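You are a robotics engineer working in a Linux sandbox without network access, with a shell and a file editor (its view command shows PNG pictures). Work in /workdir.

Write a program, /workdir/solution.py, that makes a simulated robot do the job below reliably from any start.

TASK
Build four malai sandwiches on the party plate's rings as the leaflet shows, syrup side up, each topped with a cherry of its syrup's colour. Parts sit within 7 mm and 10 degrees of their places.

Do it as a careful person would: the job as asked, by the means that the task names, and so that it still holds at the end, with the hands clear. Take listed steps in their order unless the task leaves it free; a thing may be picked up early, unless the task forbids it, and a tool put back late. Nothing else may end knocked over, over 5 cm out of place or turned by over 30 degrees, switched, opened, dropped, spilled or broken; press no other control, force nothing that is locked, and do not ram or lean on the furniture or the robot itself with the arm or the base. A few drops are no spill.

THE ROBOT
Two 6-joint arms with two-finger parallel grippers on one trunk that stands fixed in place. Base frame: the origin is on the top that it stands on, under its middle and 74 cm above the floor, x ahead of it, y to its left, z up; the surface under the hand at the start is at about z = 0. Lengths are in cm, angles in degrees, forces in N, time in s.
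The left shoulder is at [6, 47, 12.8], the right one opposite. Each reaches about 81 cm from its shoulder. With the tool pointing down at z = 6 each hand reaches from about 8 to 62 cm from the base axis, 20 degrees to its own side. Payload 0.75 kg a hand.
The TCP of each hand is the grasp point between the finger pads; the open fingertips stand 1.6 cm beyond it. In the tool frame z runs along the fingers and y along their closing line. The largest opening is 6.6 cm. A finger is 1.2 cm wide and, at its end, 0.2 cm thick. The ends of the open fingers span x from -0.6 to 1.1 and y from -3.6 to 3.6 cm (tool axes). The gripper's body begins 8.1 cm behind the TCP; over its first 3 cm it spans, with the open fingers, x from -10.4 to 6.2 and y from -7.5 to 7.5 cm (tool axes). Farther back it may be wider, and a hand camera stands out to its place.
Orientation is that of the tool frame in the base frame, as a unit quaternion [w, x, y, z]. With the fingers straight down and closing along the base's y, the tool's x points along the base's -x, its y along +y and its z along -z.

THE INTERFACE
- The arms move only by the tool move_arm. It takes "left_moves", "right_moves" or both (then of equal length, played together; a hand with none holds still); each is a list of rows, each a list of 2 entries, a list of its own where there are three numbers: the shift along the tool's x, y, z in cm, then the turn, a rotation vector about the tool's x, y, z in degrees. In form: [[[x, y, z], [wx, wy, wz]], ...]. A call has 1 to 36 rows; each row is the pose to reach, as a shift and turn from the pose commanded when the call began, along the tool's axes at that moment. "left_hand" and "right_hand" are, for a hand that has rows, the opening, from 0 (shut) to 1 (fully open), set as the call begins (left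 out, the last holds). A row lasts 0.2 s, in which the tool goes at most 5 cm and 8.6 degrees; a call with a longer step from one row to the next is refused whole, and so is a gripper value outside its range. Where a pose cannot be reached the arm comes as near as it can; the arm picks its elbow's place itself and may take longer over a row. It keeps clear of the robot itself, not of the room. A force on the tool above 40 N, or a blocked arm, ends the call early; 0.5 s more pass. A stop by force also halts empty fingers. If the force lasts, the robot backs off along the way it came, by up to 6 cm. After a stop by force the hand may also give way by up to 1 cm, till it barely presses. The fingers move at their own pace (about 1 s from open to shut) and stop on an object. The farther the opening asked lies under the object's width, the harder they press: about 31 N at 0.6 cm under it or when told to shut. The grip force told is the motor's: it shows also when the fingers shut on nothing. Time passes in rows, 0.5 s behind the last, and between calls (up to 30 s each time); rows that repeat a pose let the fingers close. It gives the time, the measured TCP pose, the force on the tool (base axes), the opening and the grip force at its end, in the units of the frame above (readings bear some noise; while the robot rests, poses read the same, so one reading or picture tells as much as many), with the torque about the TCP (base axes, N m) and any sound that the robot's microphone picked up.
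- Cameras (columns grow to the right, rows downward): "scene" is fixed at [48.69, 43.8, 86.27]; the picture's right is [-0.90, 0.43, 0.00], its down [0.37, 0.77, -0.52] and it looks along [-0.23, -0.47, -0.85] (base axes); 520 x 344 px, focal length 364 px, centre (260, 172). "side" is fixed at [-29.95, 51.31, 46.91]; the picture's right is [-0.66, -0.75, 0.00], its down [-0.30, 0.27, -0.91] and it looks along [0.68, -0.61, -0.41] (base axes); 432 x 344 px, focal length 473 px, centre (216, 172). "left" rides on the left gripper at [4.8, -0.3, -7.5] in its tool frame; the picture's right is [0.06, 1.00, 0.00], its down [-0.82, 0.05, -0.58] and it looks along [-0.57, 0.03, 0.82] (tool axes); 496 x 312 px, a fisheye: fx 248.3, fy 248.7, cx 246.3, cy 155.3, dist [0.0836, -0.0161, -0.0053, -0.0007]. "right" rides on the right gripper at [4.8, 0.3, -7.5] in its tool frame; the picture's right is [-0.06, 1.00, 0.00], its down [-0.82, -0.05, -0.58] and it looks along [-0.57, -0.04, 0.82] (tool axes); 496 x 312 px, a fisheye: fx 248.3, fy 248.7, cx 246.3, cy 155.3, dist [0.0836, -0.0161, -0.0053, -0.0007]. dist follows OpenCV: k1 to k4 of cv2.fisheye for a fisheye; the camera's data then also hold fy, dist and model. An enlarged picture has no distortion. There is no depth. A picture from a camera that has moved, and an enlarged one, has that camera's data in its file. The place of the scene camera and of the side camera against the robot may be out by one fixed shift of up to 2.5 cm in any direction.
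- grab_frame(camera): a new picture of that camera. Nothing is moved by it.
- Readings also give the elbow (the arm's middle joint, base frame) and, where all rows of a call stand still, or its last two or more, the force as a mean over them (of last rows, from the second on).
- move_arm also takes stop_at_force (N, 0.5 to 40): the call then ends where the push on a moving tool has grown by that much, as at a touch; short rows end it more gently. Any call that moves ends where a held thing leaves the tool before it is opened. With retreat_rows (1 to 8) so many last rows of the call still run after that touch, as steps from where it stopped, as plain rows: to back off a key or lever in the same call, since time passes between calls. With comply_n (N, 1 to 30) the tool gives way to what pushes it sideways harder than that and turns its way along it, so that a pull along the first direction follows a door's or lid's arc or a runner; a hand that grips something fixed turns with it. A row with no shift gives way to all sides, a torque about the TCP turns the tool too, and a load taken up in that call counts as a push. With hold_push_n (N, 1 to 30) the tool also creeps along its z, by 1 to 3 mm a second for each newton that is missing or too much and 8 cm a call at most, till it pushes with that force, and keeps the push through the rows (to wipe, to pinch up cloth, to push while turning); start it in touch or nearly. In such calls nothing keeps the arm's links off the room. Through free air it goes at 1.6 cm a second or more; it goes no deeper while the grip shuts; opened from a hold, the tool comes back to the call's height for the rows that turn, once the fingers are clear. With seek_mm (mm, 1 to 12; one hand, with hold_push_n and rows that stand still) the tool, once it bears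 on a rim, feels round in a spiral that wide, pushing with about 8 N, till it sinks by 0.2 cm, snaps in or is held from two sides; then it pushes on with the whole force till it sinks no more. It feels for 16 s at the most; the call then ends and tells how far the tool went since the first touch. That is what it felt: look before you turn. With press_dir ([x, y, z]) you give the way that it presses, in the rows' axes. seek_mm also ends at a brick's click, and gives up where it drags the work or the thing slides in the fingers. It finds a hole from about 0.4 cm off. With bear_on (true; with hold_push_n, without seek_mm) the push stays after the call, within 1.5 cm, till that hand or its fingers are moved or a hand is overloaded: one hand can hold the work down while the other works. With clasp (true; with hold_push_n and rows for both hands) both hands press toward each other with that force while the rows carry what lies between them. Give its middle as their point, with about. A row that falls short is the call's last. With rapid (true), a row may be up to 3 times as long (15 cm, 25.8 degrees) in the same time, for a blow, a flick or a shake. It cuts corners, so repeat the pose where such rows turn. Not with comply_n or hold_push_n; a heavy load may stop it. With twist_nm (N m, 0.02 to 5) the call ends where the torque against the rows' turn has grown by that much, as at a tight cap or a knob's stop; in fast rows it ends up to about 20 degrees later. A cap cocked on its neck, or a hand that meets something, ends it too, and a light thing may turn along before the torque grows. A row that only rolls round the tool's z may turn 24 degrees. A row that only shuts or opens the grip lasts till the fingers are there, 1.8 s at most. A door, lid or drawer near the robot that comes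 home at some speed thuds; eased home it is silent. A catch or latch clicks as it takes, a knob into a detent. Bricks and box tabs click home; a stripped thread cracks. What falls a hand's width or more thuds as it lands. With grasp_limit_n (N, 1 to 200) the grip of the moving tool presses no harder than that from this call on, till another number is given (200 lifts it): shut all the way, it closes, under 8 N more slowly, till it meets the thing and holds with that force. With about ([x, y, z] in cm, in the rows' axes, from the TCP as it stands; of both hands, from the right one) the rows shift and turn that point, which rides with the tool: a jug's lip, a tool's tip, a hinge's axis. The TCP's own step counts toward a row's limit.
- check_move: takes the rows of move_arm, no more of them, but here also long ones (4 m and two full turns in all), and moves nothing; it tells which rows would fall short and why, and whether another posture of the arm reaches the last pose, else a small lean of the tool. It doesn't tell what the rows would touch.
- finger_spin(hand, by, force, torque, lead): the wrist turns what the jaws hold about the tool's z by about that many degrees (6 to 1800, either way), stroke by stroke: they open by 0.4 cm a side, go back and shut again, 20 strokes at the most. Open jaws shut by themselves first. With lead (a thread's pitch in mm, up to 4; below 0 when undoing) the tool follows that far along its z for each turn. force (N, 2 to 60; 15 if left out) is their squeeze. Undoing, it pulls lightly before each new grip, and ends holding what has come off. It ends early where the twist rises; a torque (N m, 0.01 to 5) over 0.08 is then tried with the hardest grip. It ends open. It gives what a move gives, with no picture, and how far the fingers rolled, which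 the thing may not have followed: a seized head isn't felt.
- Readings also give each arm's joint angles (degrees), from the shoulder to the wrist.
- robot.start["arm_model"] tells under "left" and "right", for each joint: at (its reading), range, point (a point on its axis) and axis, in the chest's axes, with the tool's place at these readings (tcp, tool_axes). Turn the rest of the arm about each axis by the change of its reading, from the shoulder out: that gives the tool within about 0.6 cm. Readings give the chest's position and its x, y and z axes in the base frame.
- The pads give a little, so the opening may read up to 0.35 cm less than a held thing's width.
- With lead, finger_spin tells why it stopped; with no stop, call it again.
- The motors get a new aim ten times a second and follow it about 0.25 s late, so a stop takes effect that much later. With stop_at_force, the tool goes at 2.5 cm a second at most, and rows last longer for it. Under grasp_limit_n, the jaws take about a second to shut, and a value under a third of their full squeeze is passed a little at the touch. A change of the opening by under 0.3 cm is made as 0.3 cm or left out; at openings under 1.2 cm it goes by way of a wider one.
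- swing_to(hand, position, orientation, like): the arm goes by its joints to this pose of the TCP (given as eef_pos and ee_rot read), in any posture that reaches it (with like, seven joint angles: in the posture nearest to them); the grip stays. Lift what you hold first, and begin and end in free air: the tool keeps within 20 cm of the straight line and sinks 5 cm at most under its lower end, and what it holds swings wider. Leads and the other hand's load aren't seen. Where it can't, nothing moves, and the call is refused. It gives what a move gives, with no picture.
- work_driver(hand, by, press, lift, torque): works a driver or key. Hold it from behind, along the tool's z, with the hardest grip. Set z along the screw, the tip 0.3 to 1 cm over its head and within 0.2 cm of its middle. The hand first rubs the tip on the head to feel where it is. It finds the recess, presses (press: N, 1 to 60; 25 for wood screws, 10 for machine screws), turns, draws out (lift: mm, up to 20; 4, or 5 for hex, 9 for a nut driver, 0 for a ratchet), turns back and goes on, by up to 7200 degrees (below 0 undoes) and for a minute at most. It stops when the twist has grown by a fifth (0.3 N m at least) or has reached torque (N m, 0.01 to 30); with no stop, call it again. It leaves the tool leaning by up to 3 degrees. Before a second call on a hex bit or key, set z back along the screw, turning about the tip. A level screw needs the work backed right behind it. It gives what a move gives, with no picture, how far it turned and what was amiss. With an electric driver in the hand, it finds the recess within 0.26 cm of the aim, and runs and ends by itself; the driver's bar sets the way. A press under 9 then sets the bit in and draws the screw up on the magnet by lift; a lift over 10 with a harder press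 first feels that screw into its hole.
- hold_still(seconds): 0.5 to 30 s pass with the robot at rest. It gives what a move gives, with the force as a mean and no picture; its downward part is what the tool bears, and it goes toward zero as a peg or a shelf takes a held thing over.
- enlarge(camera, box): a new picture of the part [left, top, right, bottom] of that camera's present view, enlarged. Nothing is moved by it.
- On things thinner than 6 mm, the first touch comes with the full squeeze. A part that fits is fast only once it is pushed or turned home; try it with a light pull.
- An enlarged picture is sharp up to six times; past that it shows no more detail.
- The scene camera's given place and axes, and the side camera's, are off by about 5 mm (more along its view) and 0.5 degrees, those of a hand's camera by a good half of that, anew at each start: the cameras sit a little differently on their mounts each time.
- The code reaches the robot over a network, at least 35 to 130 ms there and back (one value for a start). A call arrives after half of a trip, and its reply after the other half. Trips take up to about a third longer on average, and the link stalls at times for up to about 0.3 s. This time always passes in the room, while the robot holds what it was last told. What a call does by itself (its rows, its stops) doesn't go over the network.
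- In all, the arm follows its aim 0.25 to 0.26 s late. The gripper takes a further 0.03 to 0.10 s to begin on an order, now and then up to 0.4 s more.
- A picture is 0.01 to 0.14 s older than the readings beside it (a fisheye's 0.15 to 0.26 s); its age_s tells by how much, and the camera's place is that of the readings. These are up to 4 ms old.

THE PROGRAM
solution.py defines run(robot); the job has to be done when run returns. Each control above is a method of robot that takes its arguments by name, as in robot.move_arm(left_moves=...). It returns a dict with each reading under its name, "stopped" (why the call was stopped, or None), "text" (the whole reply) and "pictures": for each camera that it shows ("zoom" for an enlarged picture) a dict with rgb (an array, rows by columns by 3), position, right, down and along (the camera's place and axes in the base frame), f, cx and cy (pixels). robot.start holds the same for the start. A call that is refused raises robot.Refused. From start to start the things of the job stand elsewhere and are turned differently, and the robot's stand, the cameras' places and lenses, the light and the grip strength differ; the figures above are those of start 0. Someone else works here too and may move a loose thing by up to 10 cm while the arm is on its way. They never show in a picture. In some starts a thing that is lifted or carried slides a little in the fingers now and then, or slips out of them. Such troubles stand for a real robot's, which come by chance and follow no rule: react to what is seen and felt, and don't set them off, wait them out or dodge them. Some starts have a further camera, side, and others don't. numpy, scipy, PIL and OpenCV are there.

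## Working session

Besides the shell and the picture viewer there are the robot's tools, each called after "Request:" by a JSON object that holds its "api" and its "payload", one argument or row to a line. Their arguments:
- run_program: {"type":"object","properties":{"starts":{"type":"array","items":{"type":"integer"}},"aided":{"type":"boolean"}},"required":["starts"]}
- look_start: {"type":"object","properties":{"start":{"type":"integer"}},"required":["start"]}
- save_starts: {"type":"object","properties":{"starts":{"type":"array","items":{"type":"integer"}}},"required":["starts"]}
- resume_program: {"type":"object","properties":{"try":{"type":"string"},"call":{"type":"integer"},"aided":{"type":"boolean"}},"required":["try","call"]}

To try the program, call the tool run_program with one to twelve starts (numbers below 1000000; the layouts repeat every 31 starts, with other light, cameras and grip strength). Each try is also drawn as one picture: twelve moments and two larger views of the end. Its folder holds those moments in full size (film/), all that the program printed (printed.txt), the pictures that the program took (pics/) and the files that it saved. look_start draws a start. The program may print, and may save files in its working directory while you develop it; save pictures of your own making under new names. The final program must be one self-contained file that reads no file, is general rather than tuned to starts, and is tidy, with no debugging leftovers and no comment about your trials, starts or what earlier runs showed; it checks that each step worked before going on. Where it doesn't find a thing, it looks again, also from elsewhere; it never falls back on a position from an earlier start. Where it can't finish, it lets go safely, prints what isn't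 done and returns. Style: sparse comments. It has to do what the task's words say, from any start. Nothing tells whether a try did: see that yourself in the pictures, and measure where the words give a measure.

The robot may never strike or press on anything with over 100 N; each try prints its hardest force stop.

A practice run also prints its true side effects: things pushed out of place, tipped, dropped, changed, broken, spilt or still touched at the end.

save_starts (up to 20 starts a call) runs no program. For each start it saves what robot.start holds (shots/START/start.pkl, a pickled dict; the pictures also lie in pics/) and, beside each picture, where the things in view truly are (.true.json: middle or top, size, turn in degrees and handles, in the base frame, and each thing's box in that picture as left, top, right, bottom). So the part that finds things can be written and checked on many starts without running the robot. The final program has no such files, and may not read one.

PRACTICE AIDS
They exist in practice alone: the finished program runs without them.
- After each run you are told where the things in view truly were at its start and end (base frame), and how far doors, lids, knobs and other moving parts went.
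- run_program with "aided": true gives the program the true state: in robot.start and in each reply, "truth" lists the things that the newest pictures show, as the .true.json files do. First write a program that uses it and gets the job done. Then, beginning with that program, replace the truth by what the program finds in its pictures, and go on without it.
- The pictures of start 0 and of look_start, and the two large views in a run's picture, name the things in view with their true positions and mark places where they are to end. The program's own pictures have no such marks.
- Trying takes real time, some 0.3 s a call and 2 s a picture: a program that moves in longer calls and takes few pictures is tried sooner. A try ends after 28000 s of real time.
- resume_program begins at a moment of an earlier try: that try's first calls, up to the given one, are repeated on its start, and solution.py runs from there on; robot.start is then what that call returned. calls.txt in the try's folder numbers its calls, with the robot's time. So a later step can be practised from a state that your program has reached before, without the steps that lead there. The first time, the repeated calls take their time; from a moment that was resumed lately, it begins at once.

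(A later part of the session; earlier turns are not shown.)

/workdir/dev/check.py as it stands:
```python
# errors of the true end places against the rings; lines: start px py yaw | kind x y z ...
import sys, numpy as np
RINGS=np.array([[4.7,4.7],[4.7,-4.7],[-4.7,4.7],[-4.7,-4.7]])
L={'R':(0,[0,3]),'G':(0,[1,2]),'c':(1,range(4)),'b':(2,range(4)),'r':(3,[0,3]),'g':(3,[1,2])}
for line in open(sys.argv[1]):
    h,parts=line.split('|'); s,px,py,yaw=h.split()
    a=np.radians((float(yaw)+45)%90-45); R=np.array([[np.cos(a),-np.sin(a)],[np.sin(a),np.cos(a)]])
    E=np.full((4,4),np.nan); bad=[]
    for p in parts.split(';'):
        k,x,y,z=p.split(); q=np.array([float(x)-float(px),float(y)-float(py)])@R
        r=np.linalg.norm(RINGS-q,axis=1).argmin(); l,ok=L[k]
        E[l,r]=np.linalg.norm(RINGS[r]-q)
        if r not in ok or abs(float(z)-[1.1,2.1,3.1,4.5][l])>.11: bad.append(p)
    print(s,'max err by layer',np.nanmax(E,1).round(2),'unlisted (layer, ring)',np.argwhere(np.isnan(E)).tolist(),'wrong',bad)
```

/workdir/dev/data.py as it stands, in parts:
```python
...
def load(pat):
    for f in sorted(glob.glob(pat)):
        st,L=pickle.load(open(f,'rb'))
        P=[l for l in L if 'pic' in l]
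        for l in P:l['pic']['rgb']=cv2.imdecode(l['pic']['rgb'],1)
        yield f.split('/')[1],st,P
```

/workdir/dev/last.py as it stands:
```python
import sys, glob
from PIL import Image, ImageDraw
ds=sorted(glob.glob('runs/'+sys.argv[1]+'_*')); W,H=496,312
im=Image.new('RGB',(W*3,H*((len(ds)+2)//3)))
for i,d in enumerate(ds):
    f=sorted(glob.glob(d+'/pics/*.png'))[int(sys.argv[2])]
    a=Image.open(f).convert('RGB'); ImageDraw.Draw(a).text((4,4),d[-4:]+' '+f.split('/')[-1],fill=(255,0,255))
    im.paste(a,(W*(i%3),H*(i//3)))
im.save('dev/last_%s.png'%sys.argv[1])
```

```bash
cd /workdir && cat > dev/r025.txt <<'E'
3110 30.6 -7.7 -92|R 35.7 -3.1 1.1;c 25.7 -12.2 2.1;b 26.0 -3.0 3.1;r 35.4 -3.0 4.5;G 35.0 -12.3 1.1;c 35.0 -12.7 2.1;b 35.5 -3.4 3.1;g 25.9 -2.9 4.5;R 25.8 -12.3 1.1;c 35.2 -3.2 2.1;b 25.8 -12.3 3.1;r 25.7 -12.4 4.5;G 25.8 -2.7 1.1;c 26.0 -2.9 2.1;b 35.1 -12.4 3.1
3111 29.6 -5.3 -90|R 34.3 -0.5 1.1;c 25.0 -0.6 2.1;b 25.1 -0.6 3.1;r 34.4 -0.6 4.5;G 34.1 -9.9 1.1;c 34.3 -0.7 2.1;b 34.4 -0.6 3.1;g 24.9 -0.6 4.5;R 24.9 -9.8 1.1;c 34.2 -10.2 2.1;b 25.0 -9.9 3.1;r 24.9 -10.0 4.5;G 24.9 -0.5 1.1;c 24.9 -10.1 2.1;b 34.4 -9.9 3.1
3112 33.1 -8.5 -86|R 37.3 -3.3 1.1;c 28.0 -4.1 2.1;b 28.0 -4.2 3.1;r 37.3 -3.5 4.5;G 38.0 -12.9 1.1;c 38.0 -13.0 2.1;b 37.4 -3.6 3.1;g 28.0 -4.0 4.5;R 28.6 -13.1 1.1;c 37.3 -3.5 2.1;b 28.7 -13.6 3.1;r 28.6 -13.5 4.5;G 28.0 -4.0 1.1;c 28.5 -13.5 2.1;b 38.3 -12.7 3.1
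3113 29.5 -5.5 180|R 34.2 -0.8 1.1;c 24.9 -0.7 2.1;b 24.9 -0.9 3.1;r 34.2 -0.7 4.5;G 34.1 -10.1 1.1;c 34.2 -0.8 2.1;b 34.4 -0.9 3.1;g 24.8 -0.8 4.5;R 24.6 -10.0 1.1;c 34.2 -10.3 2.1;b 24.9 -10.1 3.1;r 24.9 -10.2 4.5;G 24.7 -0.8 1.1;c 24.7 -10.2 2.1;b 34.4 -10.1 3.1
3114 30.2 -9.3 -85|R 34.5 -4.2 1.1;c 25.3 -5.0 2.1;b 25.3 -5.1 3.1;r 34.3 -4.3 4.5;G 35.2 -13.6 1.1;c 34.5 -4.3 2.1;b 34.6 -4.3 3.1;g 25.2 -5.1 4.5;R 25.7 -14.3 1.1;c 35.0 -13.7 2.1;b 26.0 -14.4 3.1;r 25.9 -14.5 4.5;G 25.1 -4.9 1.1;c 25.9 -14.6 2.1;b 35.3 -13.6 3.1
3115 30.0 -5.3 -89|R 34.5 -0.4 1.1;c 25.4 -10.1 2.1;b 25.3 -0.8 3.1;r 34.6 -0.5 4.5;G 34.8 -9.7 1.1;c 34.7 -0.5 2.1;b 34.6 -0.6 3.1;g 25.2 -0.6 4.5;R 25.3 -10.0 1.1;c 34.7 -10.0 2.1;b 25.6 -9.9 3.1;r 25.5 -10.0 4.5;G 25.1 -0.5 1.1;c 25.2 -0.8 2.1;b 35.0 -9.7 3.1
3116 33.2 -7.5 -93|R 38.0 -2.9 1.1;c 28.2 -12.1 2.1;b 28.9 -2.7 3.1;r 38.1 -2.9 4.5;G 37.5 -12.7 1.1;c 37.5 -12.6 2.1;b 38.2 -3.1 3.1;g 28.7 -2.6 4.5;R 28.1 -11.8 1.1;c 38.1 -3.2 2.1;b 28.3 -12.0 3.1;r 28.2 -12.2 4.5;G 28.6 -2.5 1.1;c 28.7 -2.6 2.1;b 37.7 -12.5 3.1
3117 24.0 -1.7 -10|R 18.5 -5.4 1.1;c 20.3 3.7 2.1;b 20.3 3.7 3.1;r 29.4 2.2 4.5;G 27.8 -6.9 1.1;c 27.7 -7.3 2.1;b 29.5 2.0 3.1;g 20.2 3.8 4.5;R 29.3 2.2 1.1;c 29.4 2.0 2.1;b 18.7 -5.6 3.1;r 18.5 -5.6 4.5;G 20.2 3.9 1.1;c 18.6 -5.4 2.1;b 27.9 -7.2 3.1
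3118 32.0 -8.9 -93|R 36.9 -4.4 1.1;c 27.0 -13.4 2.1;b 27.6 -4.0 3.1;r 36.8 -4.3 4.5;G 36.3 -13.9 1.1;c 36.4 -13.9 2.1;b 36.9 -4.4 3.1;g 27.5 -4.0 4.5;R 27.1 -13.2 1.1;c 36.9 -4.4 2.1;b 27.1 -13.2 3.1;r 26.9 -13.5 4.5;G 27.5 -3.9 1.1;c 27.5 -4.0 2.1;b 36.6 -13.8 3.1
3119 36.1 -6.5 -84|R 40.1 -1.3 1.1;c 30.8 -2.3 2.1;b 30.9 -2.3 3.1;r 40.1 -1.2 4.5;G 41.1 -10.8 1.1;c 41.1 -10.8 2.1;b 40.3 -1.4 3.1;g 30.9 -2.2 4.5;R 31.8 -11.5 1.1;c 40.2 -1.4 2.1;b 32.0 -11.5 3.1;r 31.9 -11.7 4.5;G 30.9 -2.2 1.1;c 31.8 -11.7 2.1;b 41.5 -10.5 3.1
3120 31.1 -1.1 -77|R 27.5 -6.7 1.1;c 27.4 -6.7 2.1;b 25.5 2.3 3.1;r 34.6 4.5 4.5;G 36.7 -4.6 1.1;c 36.5 -4.7 2.1;b 34.7 4.3 3.1;g 25.5 2.3 4.5;R 34.6 4.6 1.1;c 34.7 4.4 2.1;b 27.6 -6.7 3.1;r 27.5 -6.8 4.5;G 25.4 2.5 1.1;c 25.5 2.5 2.1;b 36.9 -4.5 3.1
E
python dev/check.py dev/r025.txt; cat runs/025_*/printed.txt; python dev/last.py 025 -3
cat > dev/cycles.py <<'E'
# one letter a picture: g low off the plate, p low over the plate, . higher up
import json,glob,sys,numpy as np
for t in sys.argv[1:]:
    P={l.split()[0]:np.array(l.split()[1:3],float) for l in open('dev/r%s.txt'%t)}
    for d in sorted(glob.glob('runs/%s_*'%t)):
        s='';ev=[]
        fs=[f for f in sorted(glob.glob(d+'/pics/*.json')) if '/000_' not in f]
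        for f in fs:
            j=json.load(open(f));p=np.array(j['position']);a=np.array(j['along']);dn=np.array(j['down'])
            tip=p+10.3*a
            s+='.' if p[2]>14.3 or (p[2]>13.2 and np.linalg.norm(tip[:2]-P[d[-4:]])>11) else ('p' if np.linalg.norm(tip[:2]-P[d[-4:]])<11 else 'g')
        import re
        odd=[fs[m.start()].split('/')[-1][:-5] for m in re.finditer(r'g\.',s)]
        print(d[-4:],'grasps',len(re.findall('g+',s)),'puts',len(re.findall('p+',s)),'no put after',odd,s[18:])
E
python dev/cycles.py 024 025
python - <<'E'
from PIL import Image, ImageDraw
d='runs/024_start3109/pics/'
im=Image.new('RGB',(496*3,312*2))
for i,n in enumerate(['246','248','260','264','269','272']):
    a=Image.open(d+n+'_right.png').convert('RGB');ImageDraw.Draw(a).text((4,4),n,fill=(255,0,255));im.paste(a,(496*(i%3),312*(i//3)))
im.save('dev/s3109.png')
E
```

```text
3110 max err by layer [0.3  0.26 0.24 0.18] unlisted (layer, ring) [[3, 1]] wrong []
3111 max err by layer [0.22 0.22 0.2  0.1 ] unlisted (layer, ring) [[3, 1]] wrong []
3112 max err by layer [0.44 0.24 0.24 0.16] unlisted (layer, ring) [[3, 1]] wrong []
3113 max err by layer [0.28 0.14 0.22 0.1 ] unlisted (layer, ring) [[3, 1]] wrong []
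3114 max err by layer [0.25 0.32 0.2  0.2 ] unlisted (layer, ring) [[3, 1]] wrong []
3115 max err by layer [0.22 0.12 0.31 0.14] unlisted (layer, ring) [[3, 1]] wrong []
3116 max err by layer [0.3  0.22 0.2  0.26] unlisted (layer, ring) [[3, 1]] wrong []
3117 max err by layer [0.25 0.19 0.17 0.1 ] unlisted (layer, ring) [[3, 1]] wrong []
3118 max err by layer [0.16 0.08 0.16 0.22] unlisted (layer, ring) [[3, 1]] wrong []
3119 max err by layer [0.2  0.2  0.3  0.23] unlisted (layer, ring) [[3, 1]] wrong []
3120 max err by layer [0.1  0.25 0.25 0.13] unlisted (layer, ring) [[3, 1]] wrong []
3100 grasps 16 puts 17 no put after ['387_left'] ...gp..pp..gp..gp..gp......gp..gp..gp..gp......gp..gp..gp..gp..pp......gp..g...gp..gp.....
3101 grasps 17 puts 16 no put after ['104_left'] ...gp..gp..g.....gp..gp......gp..gp..gp..gp......gp..gp..gp..gp......gp..gp..gp..gp.....
3102 grasps 17 puts 16 no put after ['131_left', '198_right'] ...gp..gp..gp..g.....gp......gp..g.....pp..gp..gp......gp..gp..gp..gp......gp..gp..gp..gp.....
3103 grasps 16 puts 18 no put after [] ...gp..pp..gp..pp.ggp..gp......gp..gp..gp..gp......gp..gp..gp..gp......gp..gp..gp..gp.....
3104 grasps 16 puts 17 no put after [] ...gp..pp..gp..gp..gp......gp..gp..gp..gp......gp..gp..gp..gp......gp..gp..gp..gp.....
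3105 grasps 16 puts 16 no put after [] ...gp..gp..gp..gp......gp..gp..gp..gp......gp..gp..gp..gp......gp..gp..gp..gp.....
3106 grasps 17 puts 16 no put after ['110_left'] ..ggp..gp..g.....gp..gp......gp..gp..gp..gp......gp..gp..gp..gp......gp..gp..gp..gp.....
3107 grasps 16 puts 15 no put after ['374_left'] ...gp..gp..gp..gp......gp..gp..gp..gp......gp..gp..gp..gp......gp..gp..g...gp.....
3108 grasps 17 puts 16 no put after ['185_right'] ...gp..gp..gp..gp......gp..g.....gp..gp..gp......gp..gp..gp..gp......gp..gp..gp..gp.....
3109 grasps 17 puts 17 no put after ['248_right'] ...gp..pp..gp..gp..gp......gp..gp..gp..g.....gp......gp..gp..gp..gp......gp..gp..gp..gp.....
3110 grasps 16 puts 16 no put after [] ..ggp..gp..gp..gp......gp..gp..gp..gp......gp..gp..gp..gp......gp..gp..gp..gp.....
3111 grasps 17 puts 16 no put after ['181_right'] ...gp..gp..gp..gp......gp..g...gp..gp....gp......gp..gp..gp..gp......gp..gp..gp..gp.....
3112 grasps 16 puts 15 no put after ['355_left', '390_right'] ...gp..pp..gp..gp..gp......gp..gp..gp..gp......gp..gp..gp..gp........g...gp..g.......gp.....
3113 grasps 17 puts 16 no put after ['174_right'] ...gp..gp..gp..gp......gp..g...gp....gp..gp......gp..gp..gp..gp......gp..gp..gp..gp.....
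3114 grasps 17 puts 17 no put after ['109_left'] ...gp..pp.gg.....gp..gp..gp......gp..gp..gp..gp......gp..gp..gp..gp......gp..gp..gp..gpp.....
3115 grasps 16 puts 16 no put after [] ...gp..gp..gp..gp......gp..gp..gp..gp......gp..gp..gp..gp......gp..gp..gp..gp.....
3116 grasps 16 puts 17 no put after [] ...gp..pp..gp..gp..gp......gp..gp..gp..gp......gp..gp..gp..gp......gp..gp..gp..gp.....
3117 grasps 16 puts 16 no put after [] ...gp..gp......gp..gp......gp..gp..gp..gp......gp..gp..gp..gp......gp..gp..gp..gp.....
3118 grasps 16 puts 17 no put after [] ...gp..pp..gp...gp..gp......gp..gp..gp..gp......gp..gp..gp..gp......gp..gp..gp..gp.....
3119 grasps 16 puts 17 no put after [] ...gp..pp..gp..gp..gp......gp..gp..gp..gp......gp..gp..gp..gp......gp..gp..gp..gp.....
3120 grasps 16 puts 15 no put after ['367_right'] ...gp..gp..gp..gp......gp..gp..gp..gp......gp..gp..gp..gp......gp..gpp..g...gp.....
```

View /workdir/dev/s3109.png

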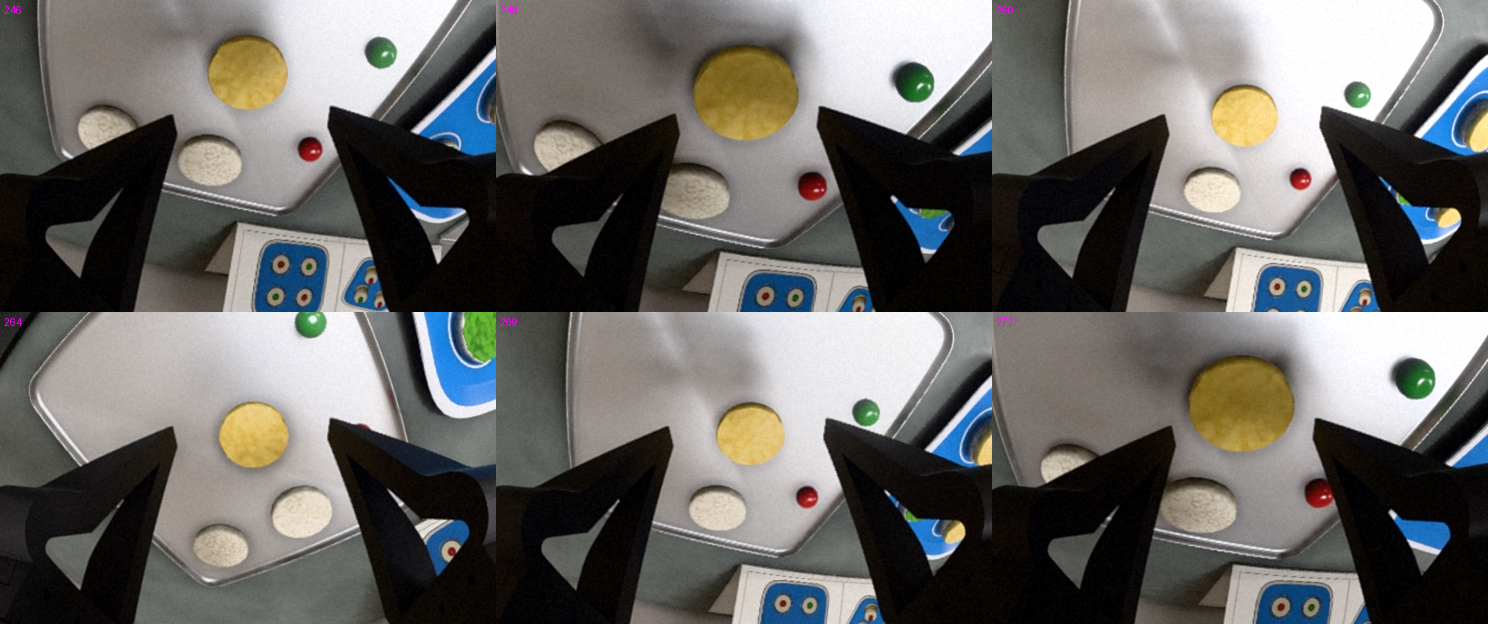

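View /workdir/dev/last_025.png

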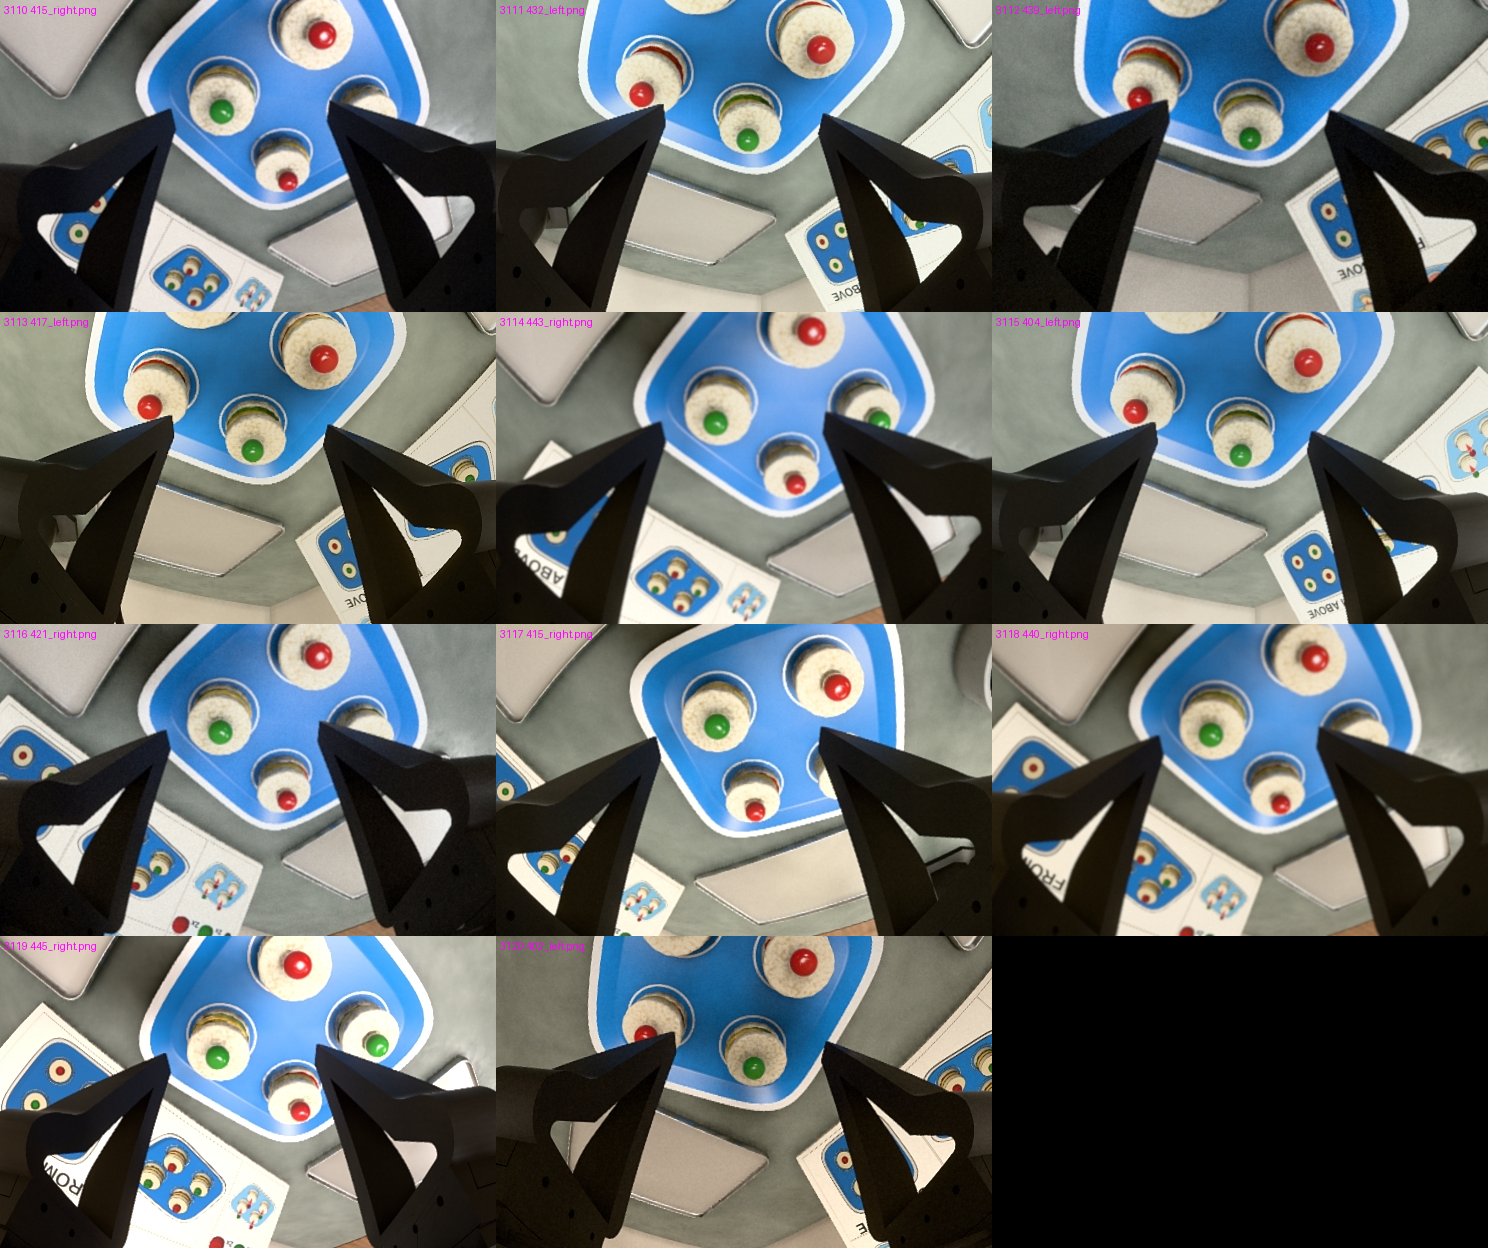

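Request:
{"api": "run_program", "payload": {
  "starts": [3121,3122,3123,3124,3125,3126,3127,3128,3129,3130]
}}

```text
start 3121: the program ran to its end; ended at 556 s after 376 calls; force stops 0; side effects: none; picture: runs/026_start3121/film.png
truly, at the start (base frame, cm): party plate middle [26.1, -1.5, 0.9], turned -90.0 degrees; red syrup round middle [21.4, 33.7, 1.0], turned -92.0 degrees; malai cheese disc middle [20.8, -35.3, 0.9], turned -91.0 degrees; small white bread round middle [38.4, 33.1, 1.0], turned -92.0 degrees; red candied cherry middle [24.3, 18.0, 1.2], turned -92.0 degrees; green syrup round middle [29.9, 33.4, 1.0], turned -92.0 degrees; malai cheese disc middle [29.3, -35.4, 0.9], turned -91.0 degrees; small white bread round middle [38.1, 24.5, 1.0], turned -92.0 degrees; green candied cherry middle [33.3, 17.7, 1.2], turned -92.0 degrees; red syrup round middle [29.6, 24.8, 1.0], turned -92.0 degrees; malai cheese disc middle [29.4, -26.8, 0.9], turned -91.0 degrees; small white bread round middle [37.8, -35.5, 1.0], turned -91.0 degrees; red candied cherry middle [33.5, -19.9, 1.2], turned -91.0 degrees; green syrup round middle [21.1, 25.1, 1.0], turned -92.0 degrees; malai cheese disc middle [7.2, -24.7, 0.5], turned 129.0 degrees; small white bread round middle [37.9, -26.9, 1.0], turned -91.0 degrees
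truly, at the end (base frame, cm): party plate middle [26.1, -1.5, 0.9], turned -90.0 degrees; red syrup round middle [21.3, -6.2, 1.1], turned -110.0 degrees; malai cheese disc middle [21.2, -6.3, 2.1], turned -96.0 degrees; small white bread round middle [21.4, 3.0, 3.1], turned -105.0 degrees; red candied cherry middle [30.7, 3.2, 4.5], turned -116.0 degrees; green syrup round middle [30.6, -6.1, 1.1], turned -127.0 degrees; malai cheese disc middle [30.7, -6.4, 2.1], turned -59.0 degrees; small white bread round middle [31.0, 3.2, 3.1], turned -97.0 degrees; green candied cherry middle [21.1, 3.2, 4.5], turned -121.0 degrees; red syrup round middle [30.8, 3.3, 1.1], turned -115.0 degrees; malai cheese disc middle [30.5, 3.2, 2.1], turned -68.0 degrees; small white bread round middle [21.6, -6.0, 3.1], turned -21.0 degrees; red candied cherry middle [21.3, -6.1, 4.5], turned -69.0 degrees; green syrup round middle [21.3, 3.2, 1.1], turned -107.0 degrees; malai cheese disc middle [21.4, 3.2, 2.1], turned 114.0 degrees; small white bread round middle [31.0, -6.2, 3.1], turned -85.0 degrees

start 3122: the program ran to its end; ended at 598 s after 379 calls; force stops 0; side effects: none; picture: runs/026_start3122/film.png
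truly, at the start (base frame, cm): party plate middle [30.7, -7.0, 0.9], turned -90.0 degrees; red syrup round middle [25.7, 26.4, 1.0], turned -87.0 degrees; malai cheese disc middle [24.8, -40.5, 0.9], turned -96.0 degrees; small white bread round middle [42.7, 27.4, 1.0], turned -87.0 degrees; red candied cherry middle [30.2, 11.0, 1.2], turned -87.0 degrees; green syrup round middle [34.2, 26.9, 1.0], turned -87.0 degrees; malai cheese disc middle [33.2, -41.4, 0.9], turned -96.0 degrees; small white bread round middle [43.2, 18.8, 1.0], turned -87.0 degrees; green candied cherry middle [39.1, 11.6, 1.2], turned -87.0 degrees; red syrup round middle [34.7, 18.3, 1.0], turned -87.0 degrees; malai cheese disc middle [34.1, -32.8, 0.9], turned -96.0 degrees; small white bread round middle [41.7, -42.3, 1.0], turned -96.0 degrees; red candied cherry middle [38.8, -26.3, 1.2], turned -96.0 degrees; green syrup round middle [26.2, 17.8, 1.0], turned -87.0 degrees; malai cheese disc middle [24.2, -32.7, 0.9], turned -94.0 degrees; small white bread round middle [42.6, -33.7, 1.0], turned -96.0 degrees
truly, at the end (base frame, cm): party plate middle [30.7, -7.0, 0.9], turned -90.0 degrees; red syrup round middle [35.3, -2.3, 1.1], turned -93.0 degrees; malai cheese disc middle [26.1, -11.7, 2.1], turned -54.0 degrees; small white bread round middle [26.0, -2.3, 3.1], turned -112.0 degrees; red candied cherry middle [35.4, -2.2, 4.5], turned -101.0 degrees; green syrup round middle [35.3, -11.2, 1.1], turned -149.0 degrees; malai cheese disc middle [35.4, -2.2, 2.1], turned -49.0 degrees; small white bread round middle [35.5, -2.4, 3.1], turned -93.0 degrees; green candied cherry middle [26.0, -2.2, 4.5], turned -113.0 degrees; red syrup round middle [26.0, -11.5, 1.1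], turned -93.0 degrees; malai cheese disc middle [35.2, -11.7, 2.1], turned -73.0 degrees; small white bread round middle [26.1, -11.6, 3.1], turned -59.0 degrees; red candied cherry middle [25.9, -11.7, 4.5], turned -73.0 degrees; green syrup round middle [25.9, -2.1, 1.1], turned -104.0 degrees; malai cheese disc middle [26.1, -2.4, 2.1], turned -57.0 degrees; small white bread round middle [35.5, -11.6, 3.1], turned -56.0 degrees

start 3123: the program ran to its end; ended at 555 s after 362 calls; force stops 0; side effects: none; picture: runs/026_start3123/film.png
truly, at the start (base frame, cm): party plate middle [33.4, -6.6, 0.9], turned -87.0 degrees; red syrup round middle [25.9, 27.9, 1.0], turned -89.0 degrees; malai cheese disc middle [25.7, -35.3, 0.9], turned 125.0 degrees; small white bread round middle [42.9, 28.3, 1.0], turned -89.0 degrees; red candied cherry middle [29.8, 12.4, 1.2], turned -89.0 degrees; green syrup round middle [34.4, 28.1, 1.0], turned -89.0 degrees; malai cheese disc middle [34.4, -44.2, 0.9], turned -92.0 degrees; small white bread round middle [43.1, 19.7, 1.0], turned -89.0 degrees; green candied cherry middle [38.8, 12.6, 1.2], turned -89.0 degrees; red syrup round middle [34.6, 19.5, 1.0], turned -89.0 degrees; malai cheese disc middle [34.7, -35.6, 0.9], turned -92.0 degrees; small white bread round middle [42.9, -44.5, 1.0], turned -92.0 degrees; red candied cherry middle [39.0, -28.7, 1.2], turned -92.0 degrees; green syrup round middle [26.1, 19.3, 1.0], turned -89.0 degrees; malai cheese disc middle [6.3, -28.2, 0.5], turned 35.0 degrees; small white bread round middle [43.2, -35.9, 1.0], turned -92.0 degrees
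truly, at the end (base frame, cm): party plate middle [33.4, -6.6, 0.9], turned -87.0 degrees; red syrup round middle [37.8, -1.5, 1.1], turned -102.0 degrees; malai cheese disc middle [28.9, -11.4, 2.1], turned 152.0 degrees; small white bread round middle [28.5, -2.3, 3.1], turned -98.0 degrees; red candied cherry middle [37.7, -1.7, 4.5], turned -85.0 degrees; green syrup round middle [38.2, -10.6, 1.1], turned -81.0 degrees; malai cheese disc middle [38.2, -11.2, 2.1], turned -51.0 degrees; small white bread round middle [37.9, -1.8, 3.1], turned -86.0 degrees; green candied cherry middle [28.5, -2.0, 4.5], turned -109.0 degrees; red syrup round middle [28.8, -11.3, 1.1], turned -94.0 degrees; malai cheese disc middle [37.7, -1.7, 2.1], turned -64.0 degrees; small white bread round middle [29.0, -11.4, 3.1], turned -34.0 degrees; red candied cherry middle [29.0, -11.6, 4.5], turned -68.0 degrees; green syrup round middle [28.4, -1.9, 1.1], turned -111.0 degrees; malai cheese disc middle [28.5, -2.1, 2.1], turned 15.0 degrees; small white bread round middle [38.4, -10.9, 3.1], turned -41.0 degrees

start 3124: the program ran to its end; ended at 585 s after 382 calls; force stops 0; side effects: none; picture: runs/026_start3124/film.png
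truly, at the start (base frame, cm): party plate middle [33.8, -7.9, 0.9], turned -173.0 degrees; red syrup round middle [26.5, 29.6, 1.0], turned -91.0 degrees; malai cheese disc middle [25.7, -42.8, 0.9], turned -90.0 degrees; small white bread round middle [43.5, 29.3, 1.0], turned -91.0 degrees; red candied cherry middle [29.7, 13.9, 1.2], turned -91.0 degrees; green syrup round middle [35.0, 29.4, 1.0], turned -91.0 degrees; malai cheese disc middle [34.2, -42.8, 0.9], turned -90.0 degrees; small white bread round middle [43.3, 20.7, 1.0], turned -91.0 degrees; green candied cherry middle [38.7, 13.8, 1.2], turned -91.0 degrees; red syrup round middle [34.8, 20.8, 1.0], turned -91.0 degrees; malai cheese disc middle [34.2, -34.2, 0.9], turned -90.0 degrees; small white bread round middle [42.7, -42.8, 1.0], turned -90.0 degrees; red candied cherry middle [38.2, -27.2, 1.2], turned -90.0 degrees; green syrup round middle [26.4, 21.0, 1.0], turned -91.0 degrees; malai cheese disc middle [15.9, -31.7, 0.5], turned 126.0 degrees; small white bread round middle [42.7, -34.2, 1.0], turned -90.0 degrees
truly, at the end (base frame, cm): party plate middle [33.8, -8.0, 0.9], turned -173.0 degrees; red syrup round middle [37.7, -2.4, 1.1], turned -109.0 degrees; malai cheese disc middle [29.9, -13.3, 2.1], turned -47.0 degrees; small white bread round middle [28.5, -4.0, 3.1], turned -101.0 degrees; red candied cherry middle [37.9, -2.5, 4.5], turned -88.0 degrees; green syrup round middle [39.0, -11.9, 1.1], turned -77.0 degrees; malai cheese disc middle [39.0, -12.0, 2.1], turned -53.0 degrees; small white bread round middle [38.0, -2.8, 3.1], turned -98.0 degrees; green candied cherry middle [28.8, -3.7, 4.5], turned -116.0 degrees; red syrup round middle [29.8, -13.0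, 1.1], turned -80.0 degrees; malai cheese disc middle [37.9, -2.7, 2.1], turned -60.0 degrees; small white bread round middle [30.0, -13.2, 3.1], turned -37.0 degrees; red candied cherry middle [29.6, -13.4, 4.5], turned -71.0 degrees; green syrup round middle [28.5, -3.8, 1.1], turned -110.0 degrees; malai cheese disc middle [28.5, -4.0, 2.1], turned 147.0 degrees; small white bread round middle [39.3, -12.1, 3.1], turned -48.0 degrees

start 3125: the program ran to its end; ended at 579 s after 374 calls; force stops 0; side effects: none; picture: runs/026_start3125/film.png
truly, at the start (base frame, cm): party plate middle [34.4, -1.1, 0.9], turned 3.0 degrees; red syrup round middle [26.0, 34.7, 1.0], turned -90.0 degrees; malai cheese disc middle [26.1, -38.1, 0.9], turned -92.0 degrees; small white bread round middle [43.0, 34.8, 1.0], turned -90.0 degrees; red candied cherry middle [29.6, 19.1, 1.2], turned -90.0 degrees; green syrup round middle [34.5, 34.8, 1.0], turned -90.0 degrees; malai cheese disc middle [34.5, -38.4, 0.9], turned -92.0 degrees; small white bread round middle [43.0, 26.2, 1.0], turned -90.0 degrees; green candied cherry middle [38.6, 19.2, 1.2], turned -90.0 degrees; red syrup round middle [34.5, 26.2, 1.0], turned -90.0 degrees; malai cheese disc middle [34.9, -29.9, 0.9], turned -92.0 degrees; small white bread round middle [43.0, -38.8, 1.0], turned -92.0 degrees; red candied cherry middle [39.2, -23.0, 1.2], turned -92.0 degrees; green syrup round middle [26.0, 26.1, 1.0], turned -90.0 degrees; malai cheese disc middle [24.2, -22.6, 0.9], turned -110.0 degrees; small white bread round middle [43.4, -30.2, 1.0], turned -92.0 degrees
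truly, at the end (base frame, cm): party plate middle [34.4, -1.1, 0.9], turned 3.0 degrees; red syrup round middle [38.8, 3.8, 1.1], turned -110.0 degrees; malai cheese disc middle [29.9, -5.9, 2.1], turned -56.0 degrees; small white bread round middle [29.5, 3.4, 3.1], turned -146.0 degrees; red candied cherry middle [38.8, 3.9, 4.5], turned -93.0 degrees; green syrup round middle [39.3, -5.5, 1.1], turned -110.0 degrees; malai cheese disc middle [39.1, -5.6, 2.1], turned -63.0 degrees; small white bread round middle [38.9, 3.8, 3.1], turned -99.0 degrees; green candied cherry middle [29.4, 3.3, 4.5], turned -116.0 degrees; red syrup round middle [29.9, -6.0, 1.1], turned -103.0 degrees; malai cheese disc middle [38.9, 3.8, 2.1], turned -67.0 degrees; small white bread round middle [29.9, -5.9, 3.1], turned -35.0 degrees; red candied cherry middle [30.0, -6.2, 4.5], turned -74.0 degrees; green syrup round middle [29.3, 3.4, 1.1], turned -104.0 degrees; malai cheese disc middle [29.5, 3.6, 2.1], turned 176.0 degrees; small white bread round middle [39.5, -5.5, 3.1], turned -95.0 degrees

start 3126: the program ran to its end; ended at 624 s after 401 calls; force stops 0; side effects: none; picture: runs/026_start3126/film.png
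truly, at the start (base frame, cm): party plate middle [35.3, -6.8, 0.9], turned -84.0 degrees; red syrup round middle [25.9, 27.3, 1.0], turned -89.0 degrees; malai cheese disc middle [9.4, -29.7, 0.5], turned 121.0 degrees; small white bread round middle [42.9, 27.5, 1.0], turned -89.0 degrees; red candied cherry middle [29.5, 11.7, 1.2], turned -89.0 degrees; green syrup round middle [34.4, 27.4, 1.0], turned -89.0 degrees; malai cheese disc middle [34.2, -42.8, 0.9], turned -90.0 degrees; small white bread round middle [43.0, 18.9, 1.0], turned -89.0 degrees; green candied cherry middle [38.5, 11.8, 1.2], turned -89.0 degrees; red syrup round middle [34.5, 18.8, 1.0], turned -89.0 degrees; malai cheese disc middle [34.2, -34.2, 0.9], turned -90.0 degrees; small white bread round middle [42.7, -42.8, 1.0], turned -90.0 degrees; red candied cherry middle [38.2, -27.2, 1.2], turned -90.0 degrees; green syrup round middle [26.0, 18.7, 1.0], turned -89.0 degrees; malai cheese disc middle [25.7, -34.2, 0.9], turned -90.0 degrees; small white bread round middle [42.7, -34.2, 1.0], turned -90.0 degrees
truly, at the end (base frame, cm): party plate middle [35.3, -6.8, 0.9], turned -84.0 degrees; red syrup round middle [39.5, -1.6, 1.1], turned -99.0 degrees; malai cheese disc middle [30.2, -2.5, 2.1], turned 113.0 degrees; small white bread round middle [30.2, -2.6, 3.1], turned -125.0 degrees; red candied cherry middle [39.4, -1.5, 4.5], turned -83.0 degrees; green syrup round middle [40.3, -11.1, 1.1], turned -35.0 degrees; malai cheese disc middle [40.4, -11.1, 2.1], turned -53.0 degrees; small white bread round middle [39.6, -1.7, 3.1], turned -108.0 degrees; green candied cherry middle [30.2, -2.4, 4.5], turned -108.0 degrees; red syrup round middle [30.9, -11.8, 1.1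], turned -78.0 degrees; malai cheese disc middle [39.4, -1.7, 2.1], turned -61.0 degrees; small white bread round middle [31.4, -12.1, 3.1], turned -37.0 degrees; red candied cherry middle [31.1, -12.1, 4.5], turned -66.0 degrees; green syrup round middle [30.1, -2.5, 1.1], turned -98.0 degrees; malai cheese disc middle [31.2, -12.1, 2.1], turned -69.0 degrees; small white bread round middle [40.6, -11.1, 3.1], turned -63.0 degrees

start 3127: the program ran to its end; ended at 606 s after 393 calls; force stops 0; side effects: none; picture: runs/026_start3127/film.png
truly, at the start (base frame, cm): party plate middle [34.4, -4.8, 0.9], turned -98.0 degrees; red syrup round middle [26.8, 31.1, 1.0], turned -93.0 degrees; malai cheese disc middle [12.3, -30.3, 0.5], turned 119.0 degrees; small white bread round middle [43.7, 30.2, 1.0], turned -93.0 degrees; red candied cherry middle [29.5, 15.3, 1.2], turned -93.0 degrees; green syrup round middle [35.3, 30.7, 1.0], turned -93.0 degrees; malai cheese disc middle [34.2, -42.8, 0.9], turned -90.0 degrees; small white bread round middle [43.3, 21.6, 1.0], turned -93.0 degrees; green candied cherry middle [38.4, 14.9, 1.2], turned -93.0 degrees; red syrup round middle [34.8, 22.1, 1.0], turned -93.0 degrees; malai cheese disc middle [34.2, -34.2, 0.9], turned -90.0 degrees; small white bread round middle [42.7, -42.8, 1.0], turned -90.0 degrees; red candied cherry middle [38.2, -27.2, 1.2], turned -90.0 degrees; green syrup round middle [26.3, 22.5, 1.0], turned -93.0 degrees; malai cheese disc middle [23.9, -31.7, 0.9], turned -170.0 degrees; small white bread round middle [42.7, -34.2, 1.0], turned -90.0 degrees
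truly, at the end (base frame, cm): party plate middle [34.4, -4.8, 0.9], turned -98.0 degrees; red syrup round middle [39.8, -0.8, 1.1], turned -111.0 degrees; malai cheese disc middle [29.2, -8.7, 2.1], turned 118.0 degrees; small white bread round middle [30.5, 0.5, 3.1], turned -151.0 degrees; red candied cherry middle [39.8, -0.9, 4.5], turned -109.0 degrees; green syrup round middle [38.2, -10.0, 1.1], turned -160.0 degrees; malai cheese disc middle [38.3, -10.2, 2.1], turned -51.0 degrees; small white bread round middle [39.8, -1.0, 3.1], turned -91.0 degrees; green candied cherry middle [30.5, 0.5, 4.5], turned -109.0 degrees; red syrup round middle [29.1, -8.6, 1.1], turned -121.0 degrees; malai cheese disc middle [39.8, -1.0, 2.1], turned -61.0 degrees; small white bread round middle [29.3, -8.7, 3.1], turned -38.0 degrees; red candied cherry middle [29.1, -8.8, 4.5], turned -68.0 degrees; green syrup round middle [30.4, 0.7, 1.1], turned -110.0 degrees; malai cheese disc middle [30.5, 0.5, 2.1], turned -132.0 degrees; small white bread round middle [38.5, -10.0, 3.1], turned -52.0 degrees

start 3128: the program ran to its end; ended at 585 s after 391 calls; force stops 0; side effects: none; picture: runs/026_start3128/film.png
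truly, at the start (base frame, cm): party plate middle [31.9, -7.2, 0.9], turned -93.0 degrees; red syrup round middle [25.7, 28.8, 1.0], turned -90.0 degrees; malai cheese disc middle [23.4, -45.2, 0.9], turned -123.0 degrees; small white bread round middle [42.7, 28.8, 1.0], turned -90.0 degrees; red candied cherry middle [29.2, 13.2, 1.2], turned -90.0 degrees; green syrup round middle [34.2, 28.8, 1.0], turned -90.0 degrees; malai cheese disc middle [34.2, -42.8, 0.9], turned -90.0 degrees; small white bread round middle [42.7, 20.2, 1.0], turned -90.0 degrees; green candied cherry middle [38.2, 13.2, 1.2], turned -90.0 degrees; red syrup round middle [34.2, 20.2, 1.0], turned -90.0 degrees; malai cheese disc middle [34.2, -34.2, 0.9], turned -90.0 degrees; small white bread round middle [42.7, -42.8, 1.0], turned -90.0 degrees; red candied cherry middle [38.2, -27.2, 1.2], turned -90.0 degrees; green syrup round middle [25.7, 20.2, 1.0], turned -90.0 degrees; malai cheese disc middle [17.4, -31.5, 0.5], turned 130.0 degrees; small white bread round middle [42.7, -34.2, 1.0], turned -90.0 degrees
truly, at the end (base frame, cm): party plate middle [31.9, -7.2, 0.9], turned -93.0 degrees; red syrup round middle [36.7, -2.8, 1.1], turned -100.0 degrees; malai cheese disc middle [26.8, -11.7, 2.1], turned -81.0 degrees; small white bread round middle [27.4, -2.4, 3.1], turned -105.0 degrees; red candied cherry middle [36.7, -2.7, 4.5], turned -92.0 degrees; green syrup round middle [36.2, -11.9, 1.1], turned -160.0 degrees; malai cheese disc middle [36.2, -12.4, 2.1], turned -49.0 degrees; small white bread round middle [36.9, -2.8, 3.1], turned -97.0 degrees; green candied cherry middle [27.5, -2.2, 4.5], turned -112.0 degrees; red syrup round middle [26.8, -11.5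, 1.1], turned -117.0 degrees; malai cheese disc middle [36.8, -2.7, 2.1], turned -59.0 degrees; small white bread round middle [27.0, -11.5, 3.1], turned -31.0 degrees; red candied cherry middle [26.8, -11.7, 4.5], turned -62.0 degrees; green syrup round middle [27.5, -2.1, 1.1], turned -102.0 degrees; malai cheese disc middle [27.4, -2.1, 2.1], turned -179.0 degrees; small white bread round middle [36.4, -12.2, 3.1], turned -39.0 degrees

start 3129: the program ran to its end; ended at 604 s after 376 calls; force stops 0; side effects: none; picture: runs/026_start3129/film.png
truly, at the start (base frame, cm): party plate middle [34.3, -0.6, 0.9], turned -89.0 degrees; red syrup round middle [25.2, 33.9, 1.0], turned -85.0 degrees; malai cheese disc middle [8.0, -30.8, 0.5], turned -138.0 degrees; small white bread round middle [42.1, 35.5, 1.0], turned -85.0 degrees; red candied cherry middle [30.1, 18.7, 1.2], turned -85.0 degrees; green syrup round middle [33.6, 34.7, 1.0], turned -85.0 degrees; malai cheese disc middle [34.2, -37.8, 0.9], turned -90.0 degrees; small white bread round middle [42.9, 26.9, 1.0], turned -85.0 degrees; green candied cherry middle [39.1, 19.5, 1.2], turned -85.0 degrees; red syrup round middle [34.4, 26.1, 1.0], turned -85.0 degrees; malai cheese disc middle [34.2, -29.2, 0.9], turned -90.0 degrees; small white bread round middle [42.7, -37.8, 1.0], turned -90.0 degrees; red candied cherry middle [38.2, -22.2, 1.2], turned -90.0 degrees; green syrup round middle [26.0, 25.3, 1.0], turned -85.0 degrees; malai cheese disc middle [25.6, -32.9, 0.9], turned -139.0 degrees; small white bread round middle [42.7, -29.2, 1.0], turned -90.0 degrees
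truly, at the end (base frame, cm): party plate middle [34.3, -0.6, 0.9], turned -89.0 degrees; red syrup round middle [29.6, -5.2, 1.1], turned -116.0 degrees; malai cheese disc middle [29.9, -5.5, 2.1], turned -162.0 degrees; small white bread round middle [29.6, 3.9, 3.1], turned -140.0 degrees; red candied cherry middle [38.8, 4.2, 4.5], turned -86.0 degrees; green syrup round middle [38.8, -5.0, 1.1], turned -102.0 degrees; malai cheese disc middle [39.0, -5.3, 2.1], turned -56.0 degrees; small white bread round middle [38.9, 4.2, 3.1], turned -85.0 degrees; green candied cherry middle [29.4, 4.1, 4.5], turned -107.0 degrees; red syrup round middle [38.8, 4.2, 1.1], turned -102.0 degrees; malai cheese disc middle [38.8, 4.2, 2.1], turned -67.0 degrees; small white bread round middle [29.7, -5.3, 3.1], turned -28.0 degrees; red candied cherry middle [29.7, -5.4, 4.5], turned -73.0 degrees; green syrup round middle [29.5, 4.1, 1.1], turned -97.0 degrees; malai cheese disc middle [29.3, 3.9, 2.1], turned -109.0 degrees; small white bread round middle [39.1, -5.2, 3.1], turned -90.0 degrees

start 3130: the program ran to its end; ended at 557 s after 375 calls; force stops 0; side effects: none; picture: runs/026_start3130/film.png
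truly, at the start (base frame, cm): party plate middle [33.0, -6.5, 0.9], turned -91.0 degrees; red syrup round middle [25.7, 26.8, 1.0], turned -90.0 degrees; malai cheese disc middle [25.7, -42.8, 0.9], turned -90.0 degrees; small white bread round middle [42.7, 26.8, 1.0], turned -90.0 degrees; red candied cherry middle [29.2, 11.2, 1.2], turned -90.0 degrees; green syrup round middle [34.2, 26.8, 1.0], turned -90.0 degrees; malai cheese disc middle [34.2, -42.8, 0.9], turned -90.0 degrees; small white bread round middle [42.7, 18.2, 1.0], turned -90.0 degrees; green candied cherry middle [38.2, 11.2, 1.2], turned -90.0 degrees; red syrup round middle [34.2, 18.2, 1.0], turned -90.0 degrees; malai cheese disc middle [34.2, -34.2, 0.9], turned -90.0 degrees; small white bread round middle [42.7, -42.8, 1.0], turned -90.0 degrees; red candied cherry middle [38.2, -27.2, 1.2], turned -90.0 degrees; green syrup round middle [25.7, 18.2, 1.0], turned -90.0 degrees; malai cheese disc middle [17.4, -36.4, 0.5], turned 129.0 degrees; small white bread round middle [42.7, -34.2, 1.0], turned -90.0 degrees
truly, at the end (base frame, cm): party plate middle [33.0, -6.5, 0.9], turned -91.0 degrees; red syrup round middle [37.9, -1.7, 1.1], turned -100.0 degrees; malai cheese disc middle [28.1, -11.2, 2.1], turned -43.0 degrees; small white bread round middle [28.3, -1.8, 3.1], turned -100.0 degrees; red candied cherry middle [37.7, -1.9, 4.5], turned -116.0 degrees; green syrup round middle [37.4, -11.2, 1.1], turned -151.0 degrees; malai cheese disc middle [37.4, -11.5, 2.1], turned -50.0 degrees; small white bread round middle [38.0, -2.0, 3.1], turned -99.0 degrees; green candied cherry middle [28.3, -1.6, 4.5], turned -117.0 degrees; red syrup round middle [28.0, -10.9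, 1.1], turned -93.0 degrees; malai cheese disc middle [37.7, -1.9, 2.1], turned -60.0 degrees; small white bread round middle [28.3, -11.1, 3.1], turned -33.0 degrees; red candied cherry middle [28.2, -11.2, 4.5], turned -62.0 degrees; green syrup round middle [28.4, -1.7, 1.1], turned -104.0 degrees; malai cheese disc middle [28.5, -1.7, 2.1], turned 180.0 degrees; small white bread round middle [37.7, -11.4, 3.1], turned -41.0 degrees
```

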